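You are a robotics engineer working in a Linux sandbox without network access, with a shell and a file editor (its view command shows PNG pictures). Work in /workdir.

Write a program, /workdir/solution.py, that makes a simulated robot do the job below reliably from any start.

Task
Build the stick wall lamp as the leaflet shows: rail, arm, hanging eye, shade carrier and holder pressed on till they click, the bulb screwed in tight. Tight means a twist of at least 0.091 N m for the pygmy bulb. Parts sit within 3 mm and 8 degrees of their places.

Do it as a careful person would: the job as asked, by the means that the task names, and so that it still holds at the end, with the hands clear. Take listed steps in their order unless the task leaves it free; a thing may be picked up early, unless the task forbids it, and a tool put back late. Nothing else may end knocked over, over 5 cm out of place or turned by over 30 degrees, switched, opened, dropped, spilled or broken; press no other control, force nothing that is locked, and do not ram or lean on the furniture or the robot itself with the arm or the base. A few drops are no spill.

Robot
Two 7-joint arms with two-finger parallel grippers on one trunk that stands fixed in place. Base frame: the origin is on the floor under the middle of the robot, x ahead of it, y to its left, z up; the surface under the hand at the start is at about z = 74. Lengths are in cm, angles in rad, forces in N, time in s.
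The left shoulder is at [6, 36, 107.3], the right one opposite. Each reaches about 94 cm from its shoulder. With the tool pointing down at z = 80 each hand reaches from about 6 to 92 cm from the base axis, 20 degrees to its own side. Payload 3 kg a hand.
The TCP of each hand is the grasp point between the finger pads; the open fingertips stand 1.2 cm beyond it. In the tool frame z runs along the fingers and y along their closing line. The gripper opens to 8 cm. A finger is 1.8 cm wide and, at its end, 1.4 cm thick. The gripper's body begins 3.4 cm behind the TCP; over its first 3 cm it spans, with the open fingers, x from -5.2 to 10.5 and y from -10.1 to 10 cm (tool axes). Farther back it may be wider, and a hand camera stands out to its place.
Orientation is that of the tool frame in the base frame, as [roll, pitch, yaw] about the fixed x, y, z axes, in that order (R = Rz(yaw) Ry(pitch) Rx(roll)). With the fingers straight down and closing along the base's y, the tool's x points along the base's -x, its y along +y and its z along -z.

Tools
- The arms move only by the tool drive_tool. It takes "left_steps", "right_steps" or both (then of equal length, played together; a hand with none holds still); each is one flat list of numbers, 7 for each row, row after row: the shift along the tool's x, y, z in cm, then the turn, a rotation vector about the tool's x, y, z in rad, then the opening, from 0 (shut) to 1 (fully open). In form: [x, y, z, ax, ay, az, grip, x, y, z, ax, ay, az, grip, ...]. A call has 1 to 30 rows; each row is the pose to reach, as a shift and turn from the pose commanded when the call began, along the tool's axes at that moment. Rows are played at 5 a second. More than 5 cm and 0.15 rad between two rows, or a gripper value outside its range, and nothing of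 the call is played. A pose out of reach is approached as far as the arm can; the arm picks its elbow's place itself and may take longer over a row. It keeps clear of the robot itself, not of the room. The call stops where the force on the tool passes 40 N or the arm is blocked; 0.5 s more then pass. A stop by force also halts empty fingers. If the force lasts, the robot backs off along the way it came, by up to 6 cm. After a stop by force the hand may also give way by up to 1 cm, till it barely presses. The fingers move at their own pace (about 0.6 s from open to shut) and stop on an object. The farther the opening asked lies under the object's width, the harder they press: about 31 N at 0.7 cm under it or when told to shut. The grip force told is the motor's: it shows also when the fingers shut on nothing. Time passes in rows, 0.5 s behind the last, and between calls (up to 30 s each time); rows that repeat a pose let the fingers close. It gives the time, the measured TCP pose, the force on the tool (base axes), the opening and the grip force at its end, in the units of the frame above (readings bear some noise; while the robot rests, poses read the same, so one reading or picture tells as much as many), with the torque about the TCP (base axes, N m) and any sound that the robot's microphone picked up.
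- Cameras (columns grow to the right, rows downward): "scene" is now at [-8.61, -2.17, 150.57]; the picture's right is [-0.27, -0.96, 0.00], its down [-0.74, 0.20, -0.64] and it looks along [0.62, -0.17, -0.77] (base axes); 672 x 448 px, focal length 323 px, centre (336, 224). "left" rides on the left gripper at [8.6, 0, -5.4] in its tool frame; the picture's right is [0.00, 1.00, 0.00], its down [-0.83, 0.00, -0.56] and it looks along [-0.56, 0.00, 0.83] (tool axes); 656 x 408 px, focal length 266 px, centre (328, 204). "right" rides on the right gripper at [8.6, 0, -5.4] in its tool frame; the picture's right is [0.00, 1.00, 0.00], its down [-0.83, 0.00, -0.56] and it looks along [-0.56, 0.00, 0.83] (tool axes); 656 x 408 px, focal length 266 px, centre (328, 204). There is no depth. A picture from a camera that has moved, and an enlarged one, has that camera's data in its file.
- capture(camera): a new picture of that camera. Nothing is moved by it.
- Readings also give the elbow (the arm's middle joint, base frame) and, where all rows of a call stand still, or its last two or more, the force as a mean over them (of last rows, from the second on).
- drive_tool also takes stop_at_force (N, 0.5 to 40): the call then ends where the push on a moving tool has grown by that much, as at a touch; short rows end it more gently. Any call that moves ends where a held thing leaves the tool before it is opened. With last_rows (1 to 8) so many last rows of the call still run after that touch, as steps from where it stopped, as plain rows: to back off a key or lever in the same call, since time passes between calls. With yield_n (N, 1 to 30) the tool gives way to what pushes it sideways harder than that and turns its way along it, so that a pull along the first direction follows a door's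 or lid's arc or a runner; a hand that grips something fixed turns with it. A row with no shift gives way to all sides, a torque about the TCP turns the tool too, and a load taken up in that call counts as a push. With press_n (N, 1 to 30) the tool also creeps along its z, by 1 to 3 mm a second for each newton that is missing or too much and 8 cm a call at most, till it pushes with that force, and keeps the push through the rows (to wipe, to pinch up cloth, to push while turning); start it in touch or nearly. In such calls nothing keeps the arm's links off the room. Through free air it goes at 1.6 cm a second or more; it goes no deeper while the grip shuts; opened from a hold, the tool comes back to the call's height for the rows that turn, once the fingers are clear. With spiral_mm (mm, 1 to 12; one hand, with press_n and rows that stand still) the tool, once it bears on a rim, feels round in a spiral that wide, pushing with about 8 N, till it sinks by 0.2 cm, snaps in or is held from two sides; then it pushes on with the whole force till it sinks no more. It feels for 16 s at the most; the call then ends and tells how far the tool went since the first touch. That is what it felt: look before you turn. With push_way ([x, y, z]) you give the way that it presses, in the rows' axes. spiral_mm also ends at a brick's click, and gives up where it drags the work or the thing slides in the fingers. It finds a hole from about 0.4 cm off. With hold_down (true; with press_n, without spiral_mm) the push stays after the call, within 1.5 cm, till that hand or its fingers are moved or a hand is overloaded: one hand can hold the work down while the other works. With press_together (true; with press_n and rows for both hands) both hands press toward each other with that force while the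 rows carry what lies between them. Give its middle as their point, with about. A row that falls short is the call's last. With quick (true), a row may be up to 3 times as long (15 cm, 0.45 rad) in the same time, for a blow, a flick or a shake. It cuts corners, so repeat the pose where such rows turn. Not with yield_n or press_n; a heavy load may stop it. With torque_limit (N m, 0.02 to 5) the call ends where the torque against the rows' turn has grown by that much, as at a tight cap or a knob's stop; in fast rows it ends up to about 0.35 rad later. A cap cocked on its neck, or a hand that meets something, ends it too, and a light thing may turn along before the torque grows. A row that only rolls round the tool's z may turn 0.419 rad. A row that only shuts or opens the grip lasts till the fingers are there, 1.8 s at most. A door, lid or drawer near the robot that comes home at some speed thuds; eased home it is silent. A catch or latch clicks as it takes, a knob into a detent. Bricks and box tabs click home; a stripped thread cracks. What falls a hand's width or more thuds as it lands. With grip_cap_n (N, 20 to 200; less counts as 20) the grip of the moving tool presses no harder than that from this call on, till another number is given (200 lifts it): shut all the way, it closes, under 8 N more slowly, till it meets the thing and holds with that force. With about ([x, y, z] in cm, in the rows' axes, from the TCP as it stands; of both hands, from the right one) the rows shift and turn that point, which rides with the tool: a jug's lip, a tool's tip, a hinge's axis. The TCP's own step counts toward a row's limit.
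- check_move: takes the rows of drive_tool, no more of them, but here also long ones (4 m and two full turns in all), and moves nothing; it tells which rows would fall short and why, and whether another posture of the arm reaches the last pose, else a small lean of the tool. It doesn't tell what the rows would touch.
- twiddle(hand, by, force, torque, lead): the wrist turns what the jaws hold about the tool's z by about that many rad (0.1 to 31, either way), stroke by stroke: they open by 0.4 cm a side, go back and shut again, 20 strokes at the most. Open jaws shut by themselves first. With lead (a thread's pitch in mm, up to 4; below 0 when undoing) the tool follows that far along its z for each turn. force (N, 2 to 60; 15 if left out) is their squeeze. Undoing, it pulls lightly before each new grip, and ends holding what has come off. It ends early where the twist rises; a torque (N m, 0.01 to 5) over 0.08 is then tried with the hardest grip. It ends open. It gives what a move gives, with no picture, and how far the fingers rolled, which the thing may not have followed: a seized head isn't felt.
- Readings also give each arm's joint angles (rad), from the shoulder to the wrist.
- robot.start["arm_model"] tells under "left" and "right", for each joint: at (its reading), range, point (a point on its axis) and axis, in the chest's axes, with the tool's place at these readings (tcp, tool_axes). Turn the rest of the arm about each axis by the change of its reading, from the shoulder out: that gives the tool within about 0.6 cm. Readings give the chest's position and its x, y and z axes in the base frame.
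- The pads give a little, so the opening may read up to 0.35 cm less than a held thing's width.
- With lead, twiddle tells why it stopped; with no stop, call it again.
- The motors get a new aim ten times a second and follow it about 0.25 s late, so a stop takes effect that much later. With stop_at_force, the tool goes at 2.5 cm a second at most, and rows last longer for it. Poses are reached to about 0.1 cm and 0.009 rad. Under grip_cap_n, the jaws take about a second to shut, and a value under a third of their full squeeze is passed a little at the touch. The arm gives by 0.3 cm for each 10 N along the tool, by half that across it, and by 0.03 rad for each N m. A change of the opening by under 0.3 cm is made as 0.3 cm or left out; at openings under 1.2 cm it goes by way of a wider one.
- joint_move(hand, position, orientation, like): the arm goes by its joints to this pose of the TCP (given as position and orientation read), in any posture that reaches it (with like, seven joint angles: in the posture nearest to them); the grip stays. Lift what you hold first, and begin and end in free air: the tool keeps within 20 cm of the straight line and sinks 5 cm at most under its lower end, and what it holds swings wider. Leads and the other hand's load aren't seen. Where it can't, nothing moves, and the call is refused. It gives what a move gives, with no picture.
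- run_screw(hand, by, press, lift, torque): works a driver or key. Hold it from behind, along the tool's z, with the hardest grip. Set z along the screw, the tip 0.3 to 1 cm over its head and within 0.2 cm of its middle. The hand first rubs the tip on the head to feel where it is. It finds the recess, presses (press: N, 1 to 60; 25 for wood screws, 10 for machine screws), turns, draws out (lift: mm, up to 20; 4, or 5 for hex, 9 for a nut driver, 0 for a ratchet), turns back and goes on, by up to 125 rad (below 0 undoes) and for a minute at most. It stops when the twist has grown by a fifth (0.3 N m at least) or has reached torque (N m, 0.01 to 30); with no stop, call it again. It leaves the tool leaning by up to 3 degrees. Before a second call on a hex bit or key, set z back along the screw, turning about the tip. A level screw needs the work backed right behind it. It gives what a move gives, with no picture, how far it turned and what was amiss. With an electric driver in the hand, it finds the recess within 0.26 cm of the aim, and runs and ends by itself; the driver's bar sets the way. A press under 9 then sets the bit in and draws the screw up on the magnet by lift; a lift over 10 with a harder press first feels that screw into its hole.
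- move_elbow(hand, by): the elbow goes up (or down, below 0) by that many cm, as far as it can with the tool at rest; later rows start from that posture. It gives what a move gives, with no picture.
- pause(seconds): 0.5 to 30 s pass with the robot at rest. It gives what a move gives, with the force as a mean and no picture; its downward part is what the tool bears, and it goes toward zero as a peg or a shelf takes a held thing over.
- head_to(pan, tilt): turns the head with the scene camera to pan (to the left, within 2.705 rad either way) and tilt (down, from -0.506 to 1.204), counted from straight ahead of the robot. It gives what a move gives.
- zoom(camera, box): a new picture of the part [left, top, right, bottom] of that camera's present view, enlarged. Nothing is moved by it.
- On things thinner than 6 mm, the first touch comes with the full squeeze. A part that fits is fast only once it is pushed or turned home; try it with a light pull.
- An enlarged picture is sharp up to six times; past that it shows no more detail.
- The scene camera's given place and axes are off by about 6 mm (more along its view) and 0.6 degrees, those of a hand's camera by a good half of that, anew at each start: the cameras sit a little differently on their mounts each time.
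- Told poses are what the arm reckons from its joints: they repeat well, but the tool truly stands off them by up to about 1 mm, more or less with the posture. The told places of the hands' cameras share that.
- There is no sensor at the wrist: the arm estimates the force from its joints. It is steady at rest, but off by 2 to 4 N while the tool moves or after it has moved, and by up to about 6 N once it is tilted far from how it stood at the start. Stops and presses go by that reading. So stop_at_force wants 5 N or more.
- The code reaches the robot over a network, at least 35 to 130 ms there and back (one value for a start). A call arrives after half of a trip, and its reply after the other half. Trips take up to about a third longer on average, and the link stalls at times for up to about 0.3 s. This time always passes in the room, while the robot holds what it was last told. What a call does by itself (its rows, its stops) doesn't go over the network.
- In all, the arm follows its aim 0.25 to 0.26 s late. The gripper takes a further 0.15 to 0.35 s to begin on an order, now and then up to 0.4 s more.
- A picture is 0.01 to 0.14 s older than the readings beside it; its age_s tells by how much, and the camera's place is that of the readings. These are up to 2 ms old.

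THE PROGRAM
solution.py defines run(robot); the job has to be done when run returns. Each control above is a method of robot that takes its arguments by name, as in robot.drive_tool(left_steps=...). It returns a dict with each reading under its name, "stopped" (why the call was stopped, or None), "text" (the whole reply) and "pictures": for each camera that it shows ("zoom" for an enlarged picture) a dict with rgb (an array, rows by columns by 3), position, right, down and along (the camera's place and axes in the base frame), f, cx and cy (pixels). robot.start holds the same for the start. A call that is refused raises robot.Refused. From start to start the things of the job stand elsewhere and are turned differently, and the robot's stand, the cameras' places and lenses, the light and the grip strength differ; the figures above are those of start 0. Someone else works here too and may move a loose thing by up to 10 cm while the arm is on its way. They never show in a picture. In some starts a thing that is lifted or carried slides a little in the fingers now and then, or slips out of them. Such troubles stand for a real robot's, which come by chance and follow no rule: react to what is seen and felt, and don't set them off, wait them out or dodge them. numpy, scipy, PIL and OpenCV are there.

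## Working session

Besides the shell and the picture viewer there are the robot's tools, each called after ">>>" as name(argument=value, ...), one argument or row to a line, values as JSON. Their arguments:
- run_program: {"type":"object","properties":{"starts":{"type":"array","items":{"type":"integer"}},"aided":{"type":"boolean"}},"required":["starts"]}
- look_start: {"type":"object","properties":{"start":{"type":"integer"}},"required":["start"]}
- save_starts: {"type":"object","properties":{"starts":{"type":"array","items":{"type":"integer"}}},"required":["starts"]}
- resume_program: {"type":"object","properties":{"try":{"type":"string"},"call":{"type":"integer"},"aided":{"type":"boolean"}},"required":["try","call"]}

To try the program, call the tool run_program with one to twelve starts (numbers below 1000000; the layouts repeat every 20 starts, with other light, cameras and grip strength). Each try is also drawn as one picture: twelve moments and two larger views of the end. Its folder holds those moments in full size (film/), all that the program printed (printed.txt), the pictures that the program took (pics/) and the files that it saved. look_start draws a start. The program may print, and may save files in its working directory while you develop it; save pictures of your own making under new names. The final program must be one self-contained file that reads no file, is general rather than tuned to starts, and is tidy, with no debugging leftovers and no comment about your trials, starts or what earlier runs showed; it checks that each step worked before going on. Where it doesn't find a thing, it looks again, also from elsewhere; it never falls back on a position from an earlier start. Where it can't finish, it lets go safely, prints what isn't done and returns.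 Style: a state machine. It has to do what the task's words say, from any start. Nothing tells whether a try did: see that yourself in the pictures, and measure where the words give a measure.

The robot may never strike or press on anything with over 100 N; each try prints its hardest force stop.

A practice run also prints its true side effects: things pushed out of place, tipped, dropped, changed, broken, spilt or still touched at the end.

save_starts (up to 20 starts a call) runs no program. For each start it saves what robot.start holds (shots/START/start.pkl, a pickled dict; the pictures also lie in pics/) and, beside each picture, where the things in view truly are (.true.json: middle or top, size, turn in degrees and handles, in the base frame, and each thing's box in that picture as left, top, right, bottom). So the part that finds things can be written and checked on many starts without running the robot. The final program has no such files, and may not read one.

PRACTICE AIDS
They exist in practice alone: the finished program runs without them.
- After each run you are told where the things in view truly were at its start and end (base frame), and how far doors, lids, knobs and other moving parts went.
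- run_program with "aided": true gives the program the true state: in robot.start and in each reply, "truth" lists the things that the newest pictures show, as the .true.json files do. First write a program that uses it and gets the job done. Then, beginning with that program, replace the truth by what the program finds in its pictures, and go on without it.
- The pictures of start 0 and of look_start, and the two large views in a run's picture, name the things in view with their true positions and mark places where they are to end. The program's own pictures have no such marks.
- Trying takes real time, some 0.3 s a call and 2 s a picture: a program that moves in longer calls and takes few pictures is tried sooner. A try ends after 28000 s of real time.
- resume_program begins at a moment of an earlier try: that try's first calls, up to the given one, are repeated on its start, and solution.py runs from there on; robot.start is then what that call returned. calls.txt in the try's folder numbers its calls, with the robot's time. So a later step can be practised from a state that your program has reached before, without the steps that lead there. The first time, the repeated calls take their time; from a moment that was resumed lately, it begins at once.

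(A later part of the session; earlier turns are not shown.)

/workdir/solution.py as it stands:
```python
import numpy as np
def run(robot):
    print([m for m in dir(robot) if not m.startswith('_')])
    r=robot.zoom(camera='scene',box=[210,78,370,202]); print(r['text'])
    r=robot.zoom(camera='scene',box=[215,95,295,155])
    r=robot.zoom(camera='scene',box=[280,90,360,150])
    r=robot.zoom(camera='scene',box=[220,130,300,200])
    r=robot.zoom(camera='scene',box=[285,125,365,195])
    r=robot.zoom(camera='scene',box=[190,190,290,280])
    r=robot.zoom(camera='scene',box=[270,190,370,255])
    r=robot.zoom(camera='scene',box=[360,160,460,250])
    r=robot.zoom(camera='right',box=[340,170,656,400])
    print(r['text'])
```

View /workdir/runs/003_start0/film.png

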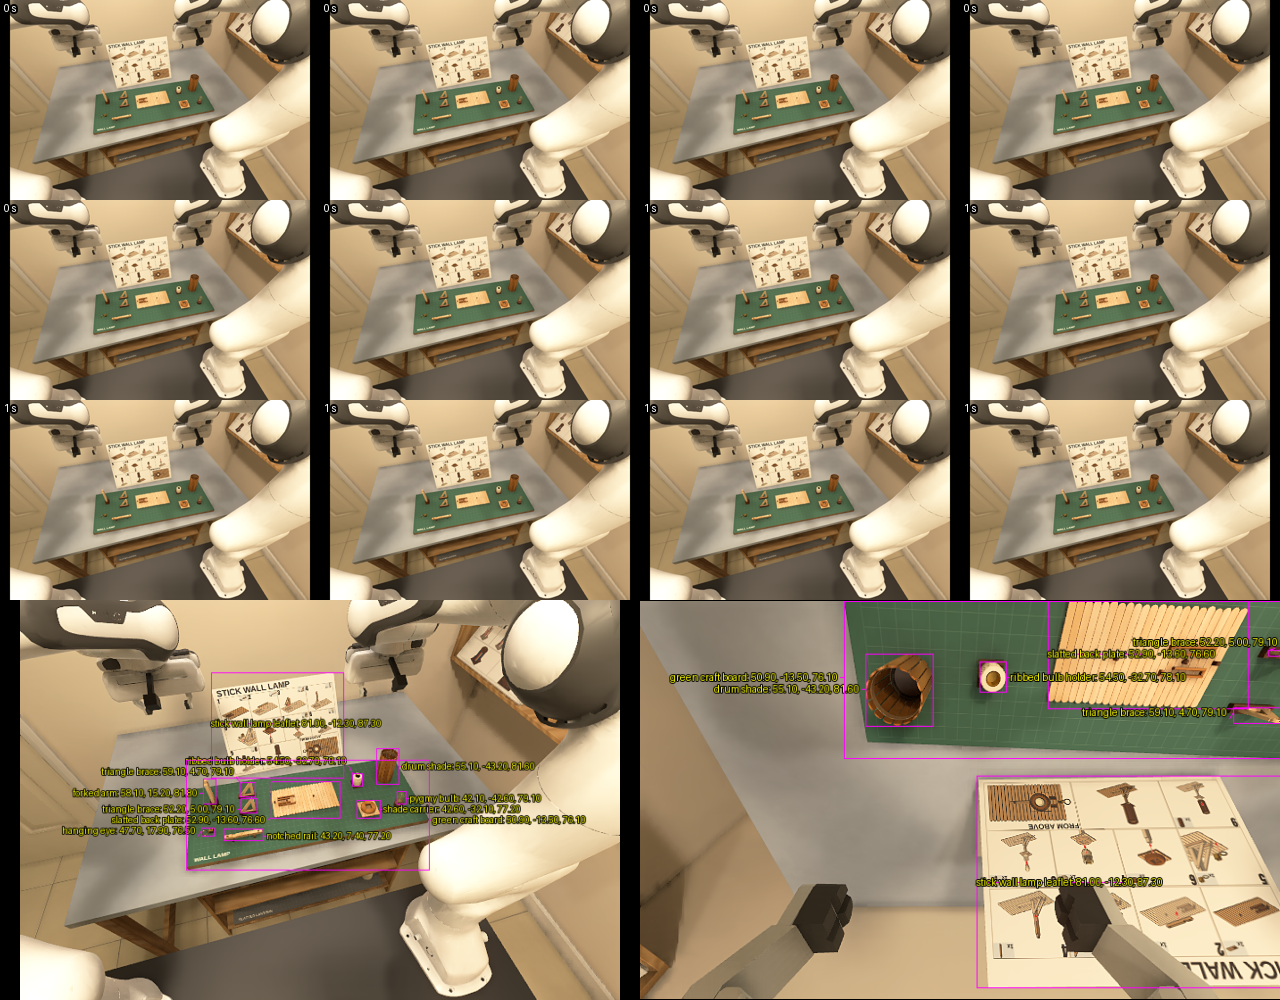

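View /workdir/runs/003_start0/pics/001_zoom.png

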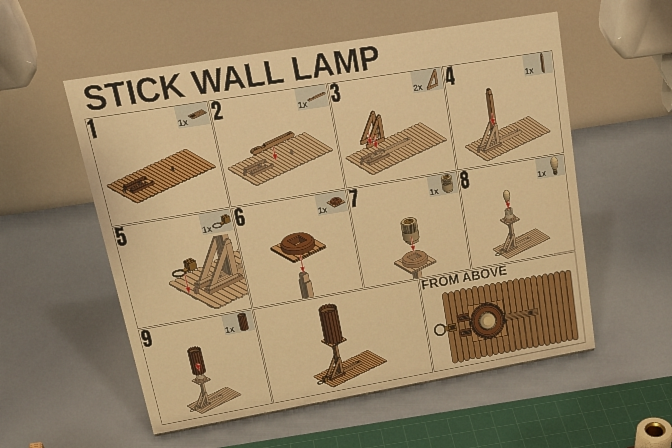

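View /workdir/runs/003_start0/pics/006_zoom.png

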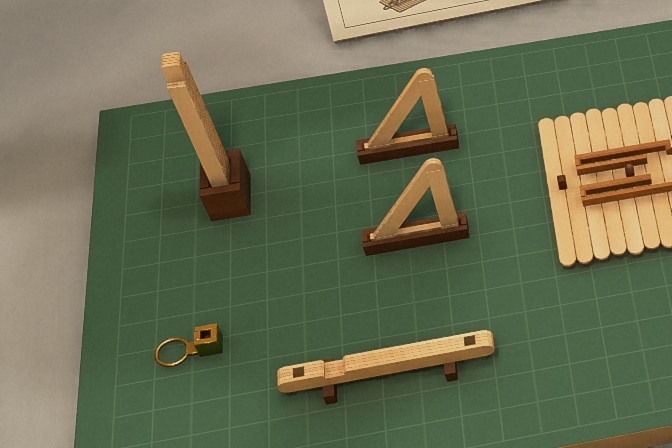

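View /workdir/runs/003_start0/pics/007_zoom.png

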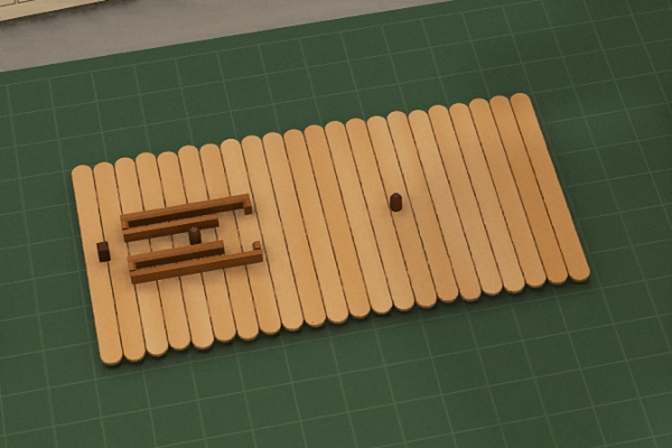

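View /workdir/runs/003_start0/pics/008_zoom.png

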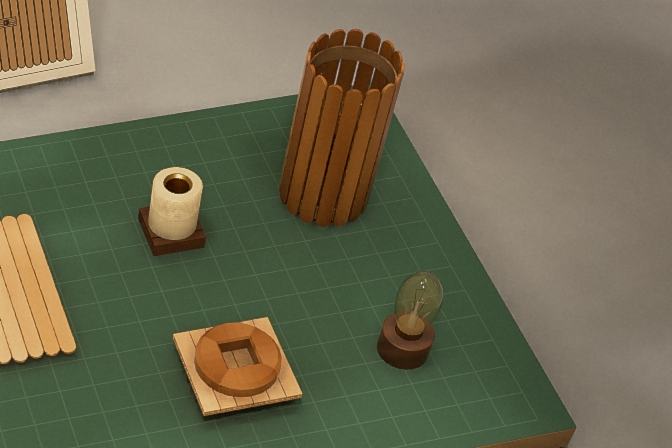

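```bash
mkdir -p /workdir/dev; cd /workdir; cat > dev/lib.py <<'EOF'
import numpy as np, pickle
from scipy.spatial.transform import Rotation as Rot
np.set_printoptions(precision=3,suppress=True,linewidth=160)
def rpy(o): return Rot.from_euler('xyz',o).as_matrix()
def Rz(a): return Rot.from_euler('z',a).as_matrix()
def Ry(a): return Rot.from_euler('y',a).as_matrix()
def Rx(a): return Rot.from_euler('x',a).as_matrix()
DOWN=np.diag([-1.,1,-1])
CAM=np.array([8.6,0,-5.4]); 
CAMR=np.array([[0,1,0],[-0.827,0,-0.562],[-0.562,0,0.827]]).T
class Bot:
    def __init__(s,robot):
        s.r=robot; s.last=robot.start; s.grip={'left':1.,'right':1.}
        s.log=[]
    def pose(s,h):
        return np.array(s.last[h+'_position'],float), rpy(s.last[h+'_orientation'])
    def note(s,r):
        if 'left_position' in r: s.last=r
        return r
    def go(s,h,p,R=None,grip=None,step=4.0,astep=0.13,hold=0,**kw):
        p0,R0=s.pose(h)
        if R is None: R=R0
        if grip is not None: s.grip[h]=grip
        d=R0.T@(np.array(p,float)-p0); w=Rot.from_matrix(R0.T@R).as_rotvec()
        n=int(max(1,np.ceil(np.linalg.norm(d)/step),np.ceil(np.linalg.norm(w)/astep)))
        if n+hold>30:
            s.go(h,p0+R0@d/2,R0@Rot.from_rotvec(w/2).as_matrix(),grip,step,astep,0,**kw)
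            return s.go(h,p,R,grip,step,astep,hold,**kw)
        rows=[]
        for i in list(range(1,n+1))+[n]*hold: rows+=list(d*i/n)+list(w*i/n)+[s.grip[h]]
        r=s.note(s.r.drive_tool(**{h+'_steps':[float(x) for x in rows]},**kw))
        p1,R1=s.pose(h)
        print('go',h,np.array(p,float),'err',p1-p,Rot.from_matrix(R1@R.T).as_rotvec(),'F',r[h+'_force'],'gap',r[h+'_finger_gap'],'stop',r['stopped'], 't',r['t'])
        return r
    def look(s,h,target,dist,yaw=0,pitch=0):
        R=Rz(yaw)@Ry(pitch)@DOWN
        al=R@CAMR[:,2]
        c=np.array(target,float)-al*dist
        return s.go(h,c-R@CAM,R)
    def zoom_at(s,cam,pic,P,half):
        d=np.array(P,float)-pic['position']; z=d@pic['along']
        u=pic['cx']+pic['f']*(d@pic['right'])/z; v=pic['cy']+pic['f']*(d@pic['down'])/z
        H,W=pic['rgb'].shape[:2]
        hw=pic['f']*half/z; hh=hw*H/W
        return s.r.zoom(camera=cam,box=[int(max(0,u-hw)),int(max(0,v-hh)),int(min(W,u+hw)),int(min(H,v+hh))])['pictures']['zoom']
EOF
cat > dev/e1.py <<'EOF'
def run(robot):
    b=Bot(robot)
    T={t['name']:t for t in robot.start['truth']} if isinstance(robot.start['truth'],list) else robot.start['truth']
    print(robot.start['truth'])
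    r=b.go('left',[50,30,110],DOWN)
    print(r['text']); print(r.keys(), r['pictures'].keys())
    r=b.go('right',[55,-12,108],Ry(-0.45)@DOWN)
    r=robot.capture(camera='right'); print(r['text'], r.keys())
    for box in ([160,60,330,170],[320,60,490,170],[160,150,330,260],[320,150,490,260]):
        robot.zoom(camera='right',box=box)
EOF
cat dev/lib.py dev/e1.py > solution.py
```

```text
(no output)
```

>>> run_program(
  starts=[0],
  aided=true,
)

```text
start 0: the program ran to its end; ended at 4 s after 7 calls; force stops 0; side effects: none; picture: runs/004_start0/film.png
truly, at the start (base frame, cm): slatted back plate middle [52.9, -13.6, 76.6], turned -92.0 degrees; triangle brace middle [52.2, 5.0, 79.1], turned -92.0 degrees; triangle brace middle [59.1, 4.7, 79.1], turned -92.0 degrees; drum shade middle [55.1, -43.2, 81.6], turned -92.0 degrees; notched rail middle [43.2, 7.4, 77.2], turned -92.0 degrees; forked arm middle [58.1, 15.2, 81.8], turned -92.0 degrees; hanging eye middle [47.7, 17.9, 76.5], turned -92.0 degrees; shade carrier middle [42.6, -32.1, 77.2], turned -92.0 degrees; ribbed bulb holder middle [54.5, -32.7, 78.1], turned -92.0 degrees; pygmy bulb middle [42.1, -42.6, 79.1], turned -92.0 degrees; green craft board middle [50.9, -13.5, 76.1], turned -92.0 degrees; stick wall lamp leaflet middle [81.0, -12.3, 87.3], turned -89.0 degrees
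truly, at the end (base frame, cm): slatted back plate middle [52.9, -13.6, 76.6], turned -92.0 degrees; triangle brace middle [52.2, 5.0, 79.1], turned -92.0 degrees; triangle brace middle [59.1, 4.7, 79.1], turned -92.0 degrees; drum shade middle [55.1, -43.2, 81.6], turned -92.0 degrees; notched rail middle [43.2, 7.4, 77.2], turned -92.0 degrees; forked arm middle [58.1, 15.2, 81.8], turned -92.0 degrees; hanging eye middle [47.7, 17.9, 76.5], turned -92.0 degrees; shade carrier middle [42.6, -32.1, 77.2], turned -92.0 degrees; ribbed bulb holder middle [54.5, -32.7, 78.1], turned -92.0 degrees; pygmy bulb middle [42.1, -42.6, 79.1], turned -92.0 degrees; green craft board middle [50.9, -13.5, 76.1], turned -92.0 degrees; stick wall lamp leaflet middle [81.0, -12.3, 87.3], turned -89.0 degrees
tre': [58.1, 15.2, 81.8], 'size': [1.0, 1.9, 11.8], 'yaw': -92.0, 'tilt': 0, 'foot_top_z': [75.9, 87.7]}, {'name': 'hanging eye', 'centre': [47.7, 17.9, 76.5], 'size': [3.7, 2.0, 1.2], 'yaw': -92.0, 'tilt': 0, 'foot_top_z': [75.9, 77.1]}, {'name': 'shade carrier', 'centre': [42.6, -32.1, 77.2], 'size': [5.8, 5.8, 2.6], 'yaw': -92.0, 'tilt': 0, 'foot_top_z': [75.9, 78.5]}, {'name': 'ribbed bulb holder', 'centre': [54.5, -32.7, 78.1], 'size': [3.0, 3.0, 4.3], 'yaw': -92.0, 'tilt': 0, 'foot_top_z': [76.0, 80.3]}, {'name': 'pygmy bulb', 'centre': [42.1, -42.6, 79.1], 'size': [2.6, 2.6, 6.4], 'yaw': -92.0, 'tilt': 0, 'foot_top_z': [75.9, 82.3]}, {'name': 'green craft board', 'centre': [50.9, -13.5, 76.1], 'size': [74.0, 30.0, 4.3], 'yaw': -92.0, 'tilt': 0, 'foot_top_z': [74.0, 78.3]}, {'name': 'stick wall lamp leaflet', 'centre': [81.0, -12.3, 87.3], 'size': [42.0, 19.3, 26.5], 'yaw': -89.0, 'tilt': 0, 'foot_top_z': [74.0, 100.5]}]
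go left [ 50.  30. 110.] err [-0.02  0.01 -0.04] [-0.002 -0.002 -0.001] F [1.5, -1.3, -0.1] gap 8.01 stop None t 1.6
t: 1.6
left_position: [49.98, 30.01, 109.96]
left_orientation: [-3.14, 0.002, 3.141]
left_force: [1.5, -1.3, -0.1]
left_torque: [0.03, 0.04, 0.06]
left_finger_gap: 8.01
left_grasp_force: 0.1
left_joint angles: [0.126, -0.337, 0.007, 2.356, 0.005, 1.121, 0.131]
left_elbow: [3.3, 36.29, 139.8]
right_position: [57.63, -36.93, 109.29]
right_orientation: [-3.142, -0.002, 3.142]
right_force: [0.1, 0.4, -1.2]
right_torque: [-0.1, 0.02, 0.1]
right_finger_gap: 8.01
right_grasp_force: 0.0
right_joint angles: [-0.03, -0.108, 0.01, 2.138, 0.0, 1.114, -0.017]
right_elbow: [10.81, -36.01, 139.6]
left joints allow a turn about the tool's z of: [4.538, -2.094]
chest position: [0.02, -0.02, 107.3]
chest axes: [[1.0, 0.0, -0.0002], [0.0, 1.0, 0.0001], [0.0002, -0.0001, 1.0]]
head pan, tilt: [-0.271, 0.871]
dict_keys(['stopped', 'text', 't', 'left_position', 'left_orientation', 'left_force', 'left_torque', 'left_finger_gap', 'left_grasp_force', 'left_joint angles', 'left_elbow', 'right_position', 'right_orientation', 'right_force', 'right_torque', 'right_finger_gap', 'right_grasp_force', 'right_joint angles', 'right_elbow', "left joints allow a turn about the tool's z of", 'chest position', 'chest axes', 'head pan, tilt', 'truth', 'pictures']) dict_keys([])
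go right [ 55. -12. 108.] err [ 0.    0.   -0.06] [ 0.001 -0.    -0.007] F [0.8, 0.4, 0.3] gap 8.01 stop None t 3.6
taken dict_keys(['stopped', 'text', 'taken', 'truth', 'pictures'])
```

```bash
cd /workdir; ls runs/004_start0/pics; cat runs/004_start0/pics/*zoom.json
```

```text
000_left.json
000_left.png
000_right.json
000_right.png
000_scene.json
000_scene.png
003_right.json
003_right.png
004_zoom.json
004_zoom.png
005_zoom.json
005_zoom.png
006_zoom.json
006_zoom.png
007_zoom.json
007_zoom.png
{"position": [44.81, -11.94, 109.07], "right": [0.0023, 1.0, 0.0019], "down": [0.4997, -0.0027, 0.8661], "along": [0.8661, -0.0011, -0.4997], "f": 987.3, "cx": 635.9, "cy": 534.1, "age_s": 0.11}{"position": [44.79, -11.94, 109.06], "right": [0.0022, 1.0, 0.0021], "down": [0.5, -0.0029, 0.8661], "along": [0.8661, -0.0009, -0.5], "f": 987.3, "cx": 42.4, "cy": 534.1, "age_s": 0.097}{"position": [44.77, -11.9, 109.06], "right": [0.0025, 1.0, 0.0025], "down": [0.4999, -0.0034, 0.8661], "along": [0.8661, -0.001, -0.5], "f": 987.3, "cx": 635.9, "cy": 200.3, "age_s": 0.117}{"position": [44.77, -11.91, 109.06], "right": [0.0024, 1.0, 0.0025], "down": [0.5, -0.0033, 0.8661], "along": [0.8661, -0.0009, -0.5], "f": 987.3, "cx": 42.4, "cy": 200.3, "age_s": 0.104}
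```

View /workdir/runs/004_start0/pics/001_right.png

```text
The path /workdir/runs/004_start0/pics/001_right.png does not exist. Please provide a valid path.
```

View /workdir/runs/004_start0/pics/003_right.png

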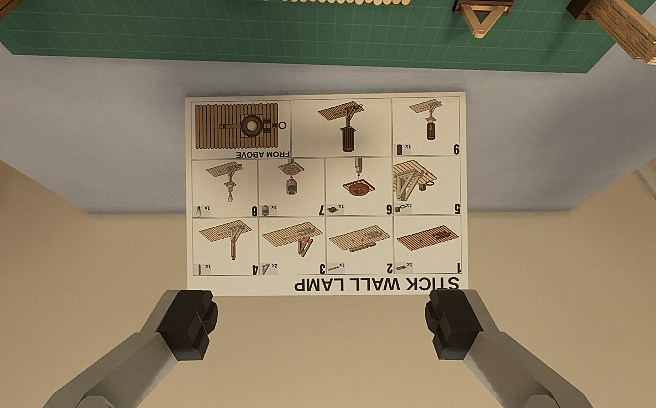

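```bash
cd /workdir; cat > dev/e1.py <<'EOF'
def run(robot):
    b=Bot(robot)
    r=b.go('left',[50,30,110],DOWN)
    r=b.go('right',[55,-12,108],Ry(-0.45)@DOWN)
    robot.pause(seconds=1)
    r=robot.capture(camera='right')
    for (u,v) in [(428,245),(360,245),(292,245),(224,245),(428,187),(360,187),(292,187),(224,187),(428,127),(340,127),(240,127)]:
        robot.zoom(camera='right',box=[u-54,v-33,u+54,v+33])
EOF
cat dev/lib.py dev/e1.py > solution.py
```

```text
(no output)
```

>>> run_program(
  starts=[0],
)

```text
start 0: the program ran to its end; ended at 7 s after 15 calls; force stops 0; side effects: none; picture: runs/005_start0/film.png
truly, at the start (base frame, cm): slatted back plate middle [52.9, -13.6, 76.6], turned -92.0 degrees; triangle brace middle [52.2, 5.0, 79.1], turned -92.0 degrees; triangle brace middle [59.1, 4.7, 79.1], turned -92.0 degrees; drum shade middle [55.1, -43.2, 81.6], turned -92.0 degrees; notched rail middle [43.2, 7.4, 77.2], turned -92.0 degrees; forked arm middle [58.1, 15.2, 81.8], turned -92.0 degrees; hanging eye middle [47.7, 17.9, 76.5], turned -92.0 degrees; shade carrier middle [42.6, -32.1, 77.2], turned -92.0 degrees; ribbed bulb holder middle [54.5, -32.7, 78.1], turned -92.0 degrees; pygmy bulb middle [42.1, -42.6, 79.1], turned -92.0 degrees; green craft board middle [50.9, -13.5, 76.1], turned -92.0 degrees; stick wall lamp leaflet middle [81.0, -12.3, 87.3], turned -89.0 degrees
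truly, at the end (base frame, cm): slatted back plate middle [52.9, -13.6, 76.6], turned -92.0 degrees; triangle brace middle [52.2, 5.0, 79.1], turned -92.0 degrees; triangle brace middle [59.1, 4.7, 79.1], turned -92.0 degrees; drum shade middle [55.1, -43.2, 81.6], turned -92.0 degrees; notched rail middle [43.2, 7.4, 77.2], turned -92.0 degrees; forked arm middle [58.1, 15.2, 81.8], turned -92.0 degrees; hanging eye middle [47.7, 17.9, 76.5], turned -92.0 degrees; shade carrier middle [42.6, -32.1, 77.2], turned -92.0 degrees; ribbed bulb holder middle [54.5, -32.7, 78.1], turned -92.0 degrees; pygmy bulb middle [42.1, -42.6, 79.1], turned -92.0 degrees; green craft board middle [50.9, -13.5, 76.1], turned -92.0 degrees; stick wall lamp leaflet middle [81.0, -12.3, 87.3], turned -89.0 degrees
go left [ 50.  30. 110.] err [ 0.02  0.   -0.01] [-0.002 -0.002 -0.001] F [1.6, -0.9, 0.3] gap 8.01 stop None t 1.6
go right [ 55. -12. 108.] err [-0.02  0.04 -0.01] [-0.001 -0.002  0.001] F [0.8, 0.5, 0.5] gap 8.01 stop None t 3.6
```

```bash
cd /workdir; mkdir -p v; cat > dev/mont.py <<'EOF'
import sys,cv2,numpy as np
def mont(files,out,cols=2,rot=False,scale=1.0,label=True):
    ims=[]
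    for f in files:
        im=cv2.imread(f)
        if rot: im=im[::-1,::-1].copy()
        if scale!=1: im=cv2.resize(im,None,fx=scale,fy=scale,interpolation=cv2.INTER_AREA if scale<1 else cv2.INTER_CUBIC)
        if label: cv2.putText(im,f.split('/')[-1][:-4],(3,14),0,0.5,(255,255,0),1)
        ims.append(im)
    H=max(i.shape[0] for i in ims);W=max(i.shape[1] for i in ims)
    rows=(len(ims)+cols-1)//cols
    M=np.zeros((rows*H,cols*W,3),np.uint8)
    for k,i in enumerate(ims): M[k//cols*H:k//cols*H+i.shape[0],k%cols*W:k%cols*W+i.shape[1]]=i
    cv2.imwrite(out,M)
if __name__=='__main__':
    a=sys.argv[1:]
    mont(a[4:],a[0],int(a[1]),bool(int(a[2])),float(a[3]))
EOF
P=runs/005_start0/pics; ls $P | grep png; python3 dev/mont.py v/l1.png 2 1 1 $P/00[5-9]_zoom.png $P/010_zoom.png;  python3 dev/mont.py v/l2.png 2 1 1 $P/01[1-5]_zoom.png
```

```text
000_left.png
000_right.png
000_scene.png
005_right.png
006_zoom.png
007_zoom.png
008_zoom.png
009_zoom.png
010_zoom.png
011_zoom.png
012_zoom.png
013_zoom.png
014_zoom.png
015_zoom.png
016_zoom.png
```

View /workdir/v/l1.png

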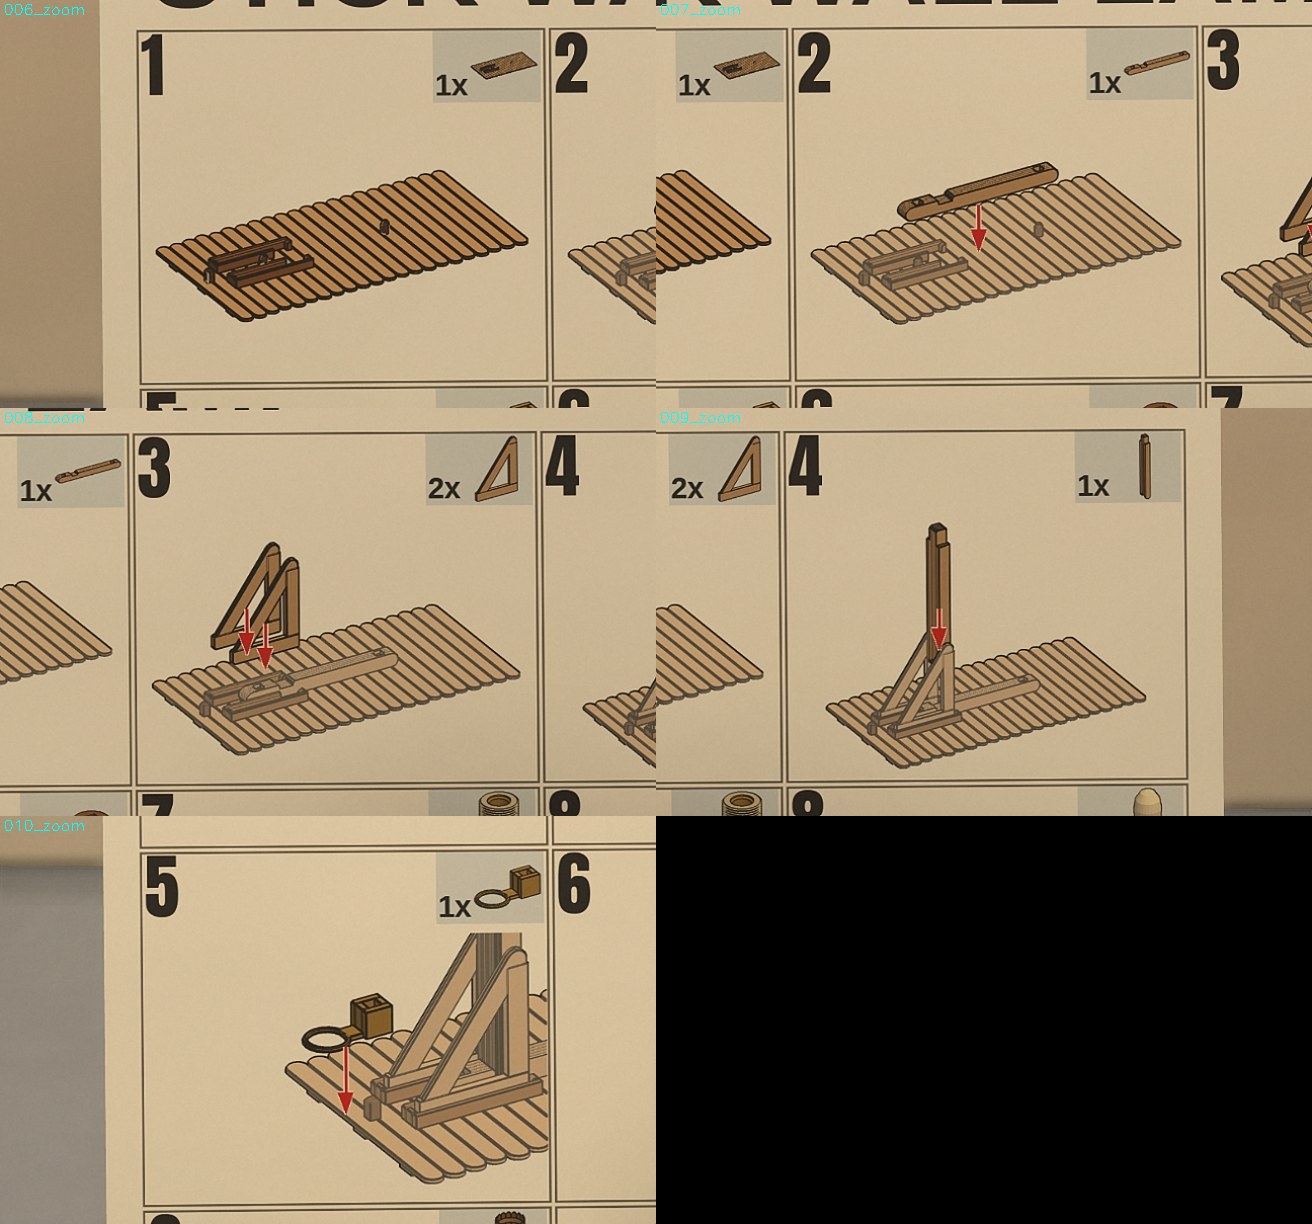

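View /workdir/v/l2.png

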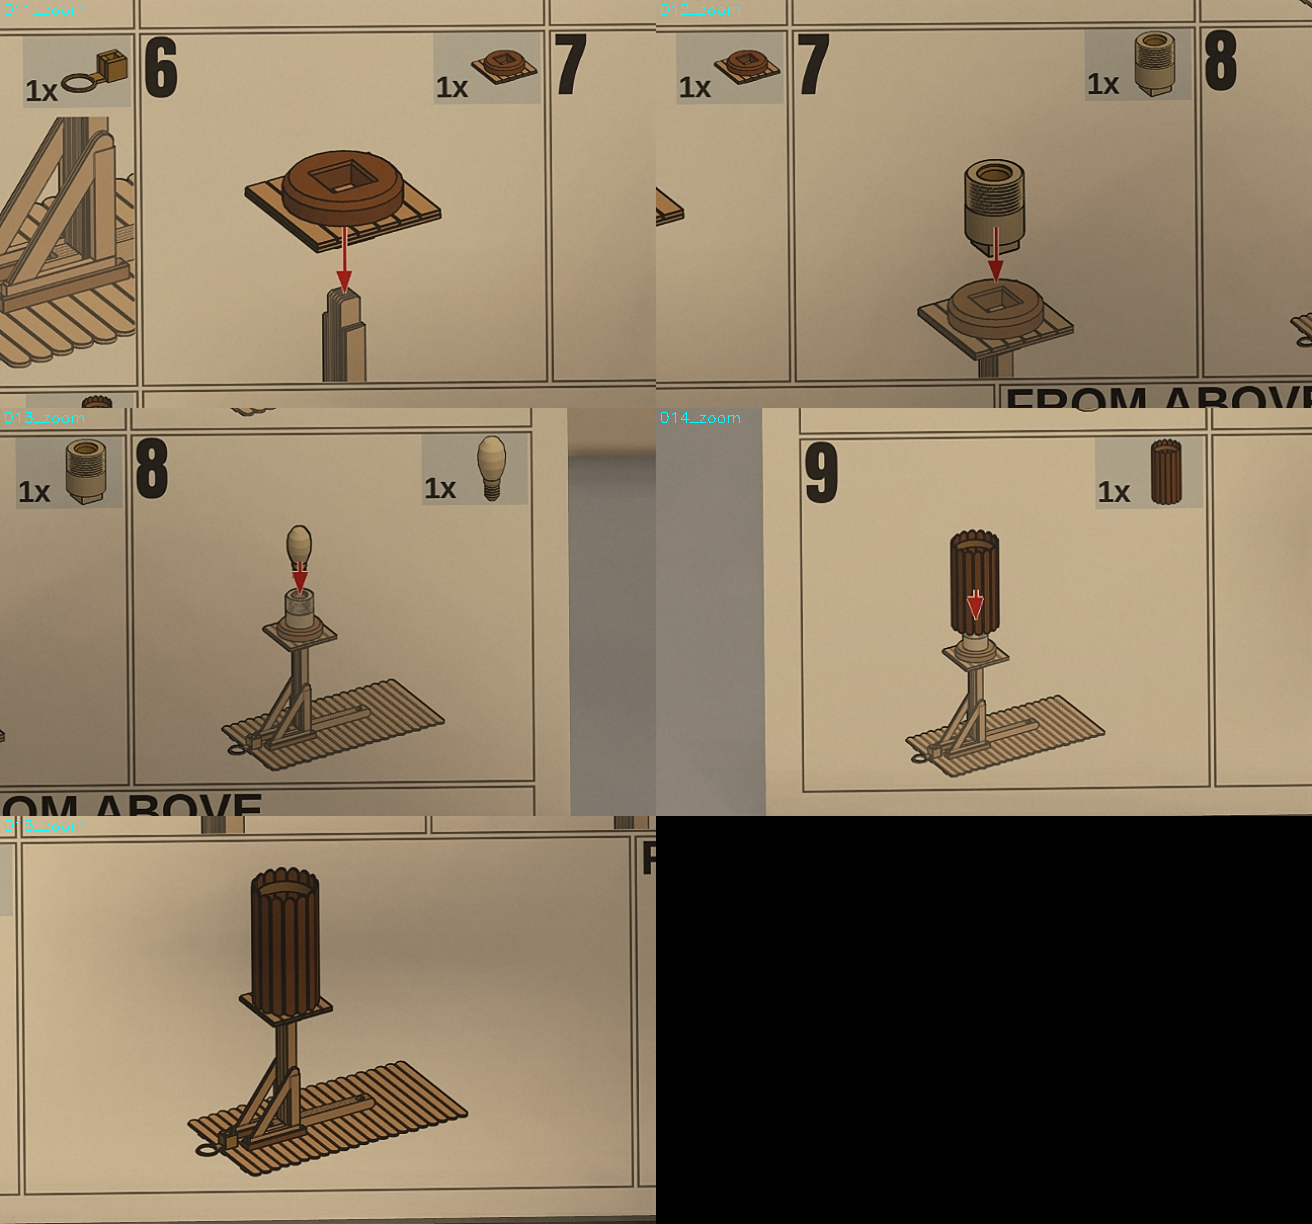

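```bash
cd /workdir; cat > dev/e1.py <<'EOF'
def run(robot):
    b=Bot(robot)
    shots=[]
    def shot(h,name,P,dist,yaw,pitch,half):
        b.look(h,P,dist,yaw,pitch)
        b.note(robot.pause(seconds=0.8))
        pic=robot.capture(camera=h)['pictures'][h]
        z=b.zoom_at(h,pic,P,half)
        shots.append(dict(name=name,h=h,pic=pic,zoom=z,pose=b.pose(h)))
    b.go('right',[50,-45,110],DOWN)
    for name,P,dist,half in [('slots',[53.1,-6.5,76.8],22,5),('peg',[52.8,-15,76.8],22,5),('rail',[43.2,7.4,77.2],24,7),('eye',[47.7,17.9,76.5],26,4),('brace',[52.2,5,79],24,6),('arm',[58.1,15.2,84],24,8)]:
        for yaw,pitch in [(0,0.597),(0,0),(-0.9,-0.1),(0.9,-0.1)]:
            shot('left',name,P,dist,yaw,pitch,half)
    b.go('left',[50,15,110],DOWN)
    b.go('left',[50,35,110],DOWN)
    for name,P,dist,half in [('carrier',[42.6,-32.1,77.5],28,6),('holder',[54.5,-32.7,78.1],30,5),('bulb',[42.1,-42.6,79],28,6),('shade',[55.1,-43.2,83],28,10)]:
        for yaw,pitch in [(0,0.597),(0,0),(0.9,0.)]:
            shot('right',name,P,dist,yaw,pitch,half)
    pickle.dump(shots,open('shots.pkl','wb'))
EOF
cat dev/lib.py dev/e1.py > solution.py
```

```text
(no output)
```

>>> run_program(
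  starts=[0],
)

```text
start 0: the program ran to its end; ended at 149 s after 147 calls; force stops 0; side effects: none; picture: runs/006_start0/film.png
truly, at the start (base frame, cm): slatted back plate middle [52.9, -13.6, 76.6], turned -92.0 degrees; triangle brace middle [52.2, 5.0, 79.1], turned -92.0 degrees; triangle brace middle [59.1, 4.7, 79.1], turned -92.0 degrees; drum shade middle [55.1, -43.2, 81.6], turned -92.0 degrees; notched rail middle [43.2, 7.4, 77.2], turned -92.0 degrees; forked arm middle [58.1, 15.2, 81.8], turned -92.0 degrees; hanging eye middle [47.7, 17.9, 76.5], turned -92.0 degrees; shade carrier middle [42.6, -32.1, 77.2], turned -92.0 degrees; ribbed bulb holder middle [54.5, -32.7, 78.1], turned -92.0 degrees; pygmy bulb middle [42.1, -42.6, 79.1], turned -92.0 degrees; green craft board middle [50.9, -13.5, 76.1], turned -92.0 degrees; stick wall lamp leaflet middle [81.0, -12.3, 87.3], turned -89.0 degrees
truly, at the end (base frame, cm): slatted back plate middle [52.9, -13.6, 76.6], turned -92.0 degrees; triangle brace middle [52.2, 5.0, 79.1], turned -92.0 degrees; triangle brace middle [59.1, 4.7, 79.1], turned -92.0 degrees; drum shade middle [55.1, -43.2, 81.6], turned -92.0 degrees; notched rail middle [43.2, 7.4, 77.2], turned -92.0 degrees; forked arm middle [58.1, 15.2, 81.8], turned -92.0 degrees; hanging eye middle [47.7, 17.9, 76.5], turned -92.0 degrees; shade carrier middle [42.6, -32.1, 77.2], turned -92.0 degrees; ribbed bulb holder middle [54.5, -32.7, 78.1], turned -92.0 degrees; pygmy bulb middle [42.1, -42.6, 79.1], turned -92.0 degrees; green craft board middle [50.9, -13.5, 76.1], turned -92.0 degrees
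2   0.022] [ 0.002  0.004 -0.001] F [-0.2, -1.1, -0.6] gap 8.01 stop None t 75.4
go left [48.28   0.06  92.888] err [0.01  0.03  0.032] [ 0.001 -0.002  0.004] F [1.7, -0.3, 0.8] gap 8.01 stop None t 80.5
go left [62.18  15.2   98.697] err [-0.08   0.03   0.093] [-0.005 -0.002 -0.002] F [3.0, -1.4, 0.0] gap 8.01 stop None t 84.6
go left [53.212 15.2   98.448] err [ 0.068  0.05  -0.068] [0.002 0.002 0.003] F [1.9, -0.7, 0.6] gap 8.01 stop None t 87.8
go left [54.18  20.14  97.888] err [-0.02  -0.02  -0.038] [-0.003 -0.004 -0.   ] F [0.4, -1.3, 0.3] gap 8.01 stop None t 91.5
go left [54.18  10.26  97.888] err [-0.01  -0.03   0.032] [ 0.001 -0.     0.003] F [0.0, 0.2, -0.8] gap 8.01 stop None t 96.6
go left [ 50.  15. 110.] err [ 0.06  0.09 -0.06] [-0.006  0.003 -0.004] F [1.1, -0.8, -0.9] gap 8.01 stop None t 100.2
go left [ 50.  35. 110.] err [-0.06 -0.04  0.19] [ 0.004 -0.004  0.002] F [1.2, -1.1, -0.2] gap 8.01 stop None t 101.9
go right [ 46.68  -32.1    96.196] err [ 0.03  -0.03  -0.006] [ 0.    -0.007  0.001] F [0.2, 1.9, 0.5] gap 8.01 stop None t 104.2
go right [ 35.464 -32.1    95.256] err [-0.014 -0.04   0.094] [ 0.002  0.005 -0.006] F [-1.0, 3.0, -1.1] gap 8.01 stop None t 107.5
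go right [ 38.164 -37.69   95.256] err [ 0.046  0.13  -0.046] [-0.002 -0.003  0.004] F [0.1, 0.6, -0.6] gap 8.01 stop None t 112.0
go right [ 58.58  -32.7    98.796] err [-0.03   0.04   0.114] [ 0.    -0.    -0.002] F [-0.3, 1.4, 0.7] gap 8.01 stop None t 116.1
go right [ 46.24 -32.7   97.51] err [-0.08 -0.04 -0.05] [ 0.001 -0.003 -0.004] F [-1.4, 0.0, 1.3] gap 8.01 stop None t 119.4
go right [ 49.366 -39.17   97.51 ] err [0.074 0.05  0.03 ] [-0.002  0.001  0.006] F [-1.3, 1.4, 0.2] gap 8.01 stop None t 123.3
go right [ 46.18  -42.6    97.696] err [-0.06   0.03  -0.026] [ 0.005  0.    -0.   ] F [-1.1, 1.1, 2.6] gap 8.01 stop None t 127.4
go right [ 34.964 -42.6    96.756] err [ 0.066 -0.05  -0.046] [-0.007 -0.003 -0.   ] F [1.8, -1.1, -1.0] gap 8.01 stop None t 130.7
go right [ 37.664 -48.19   96.756] err [-0.034 -0.03  -0.096] [0.006 0.001 0.006] F [-1.2, 1.3, 0.1] gap 8.01 stop None t 134.3
go right [ 59.18  -43.2   101.696] err [ 0.03  -0.01   0.024] [-0.003  0.002  0.001] F [-0.4, 1.8, 1.4] gap 8.01 stop None t 139.2
go right [ 47.964 -43.2   100.756] err [0.036 0.01  0.034] [-0.004 -0.002 -0.002] F [-0.4, 1.3, 0.4] gap 8.01 stop None t 142.5
go right [ 50.664 -48.79  100.756] err [-0.014  0.06  -0.026] [ 0.004 -0.001 -0.001] F [0.2, 0.1, 1.1] gap 8.01 stop None t 146.9
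```

```bash
cd /workdir; ls runs/006_start0; ls runs/006_start0/pics/*zoom.png | wc -l; Z=($(ls runs/006_start0/pics/*zoom.png)); for i in 0 1 2 3 4 5; do python3 dev/mont.py v/p$i.png 2 1 1 ${Z[@]:$((i*4)):4}; done;  python3 dev/mont.py v/p6.png 2 1 1 ${Z[@]:24:6}; python3 dev/mont.py v/p7.png 2 1 1 ${Z[@]:30:6}
```

```text
calls.txt
film
film.png
pics
printed.txt
shots.pkl
solution.py
36
```

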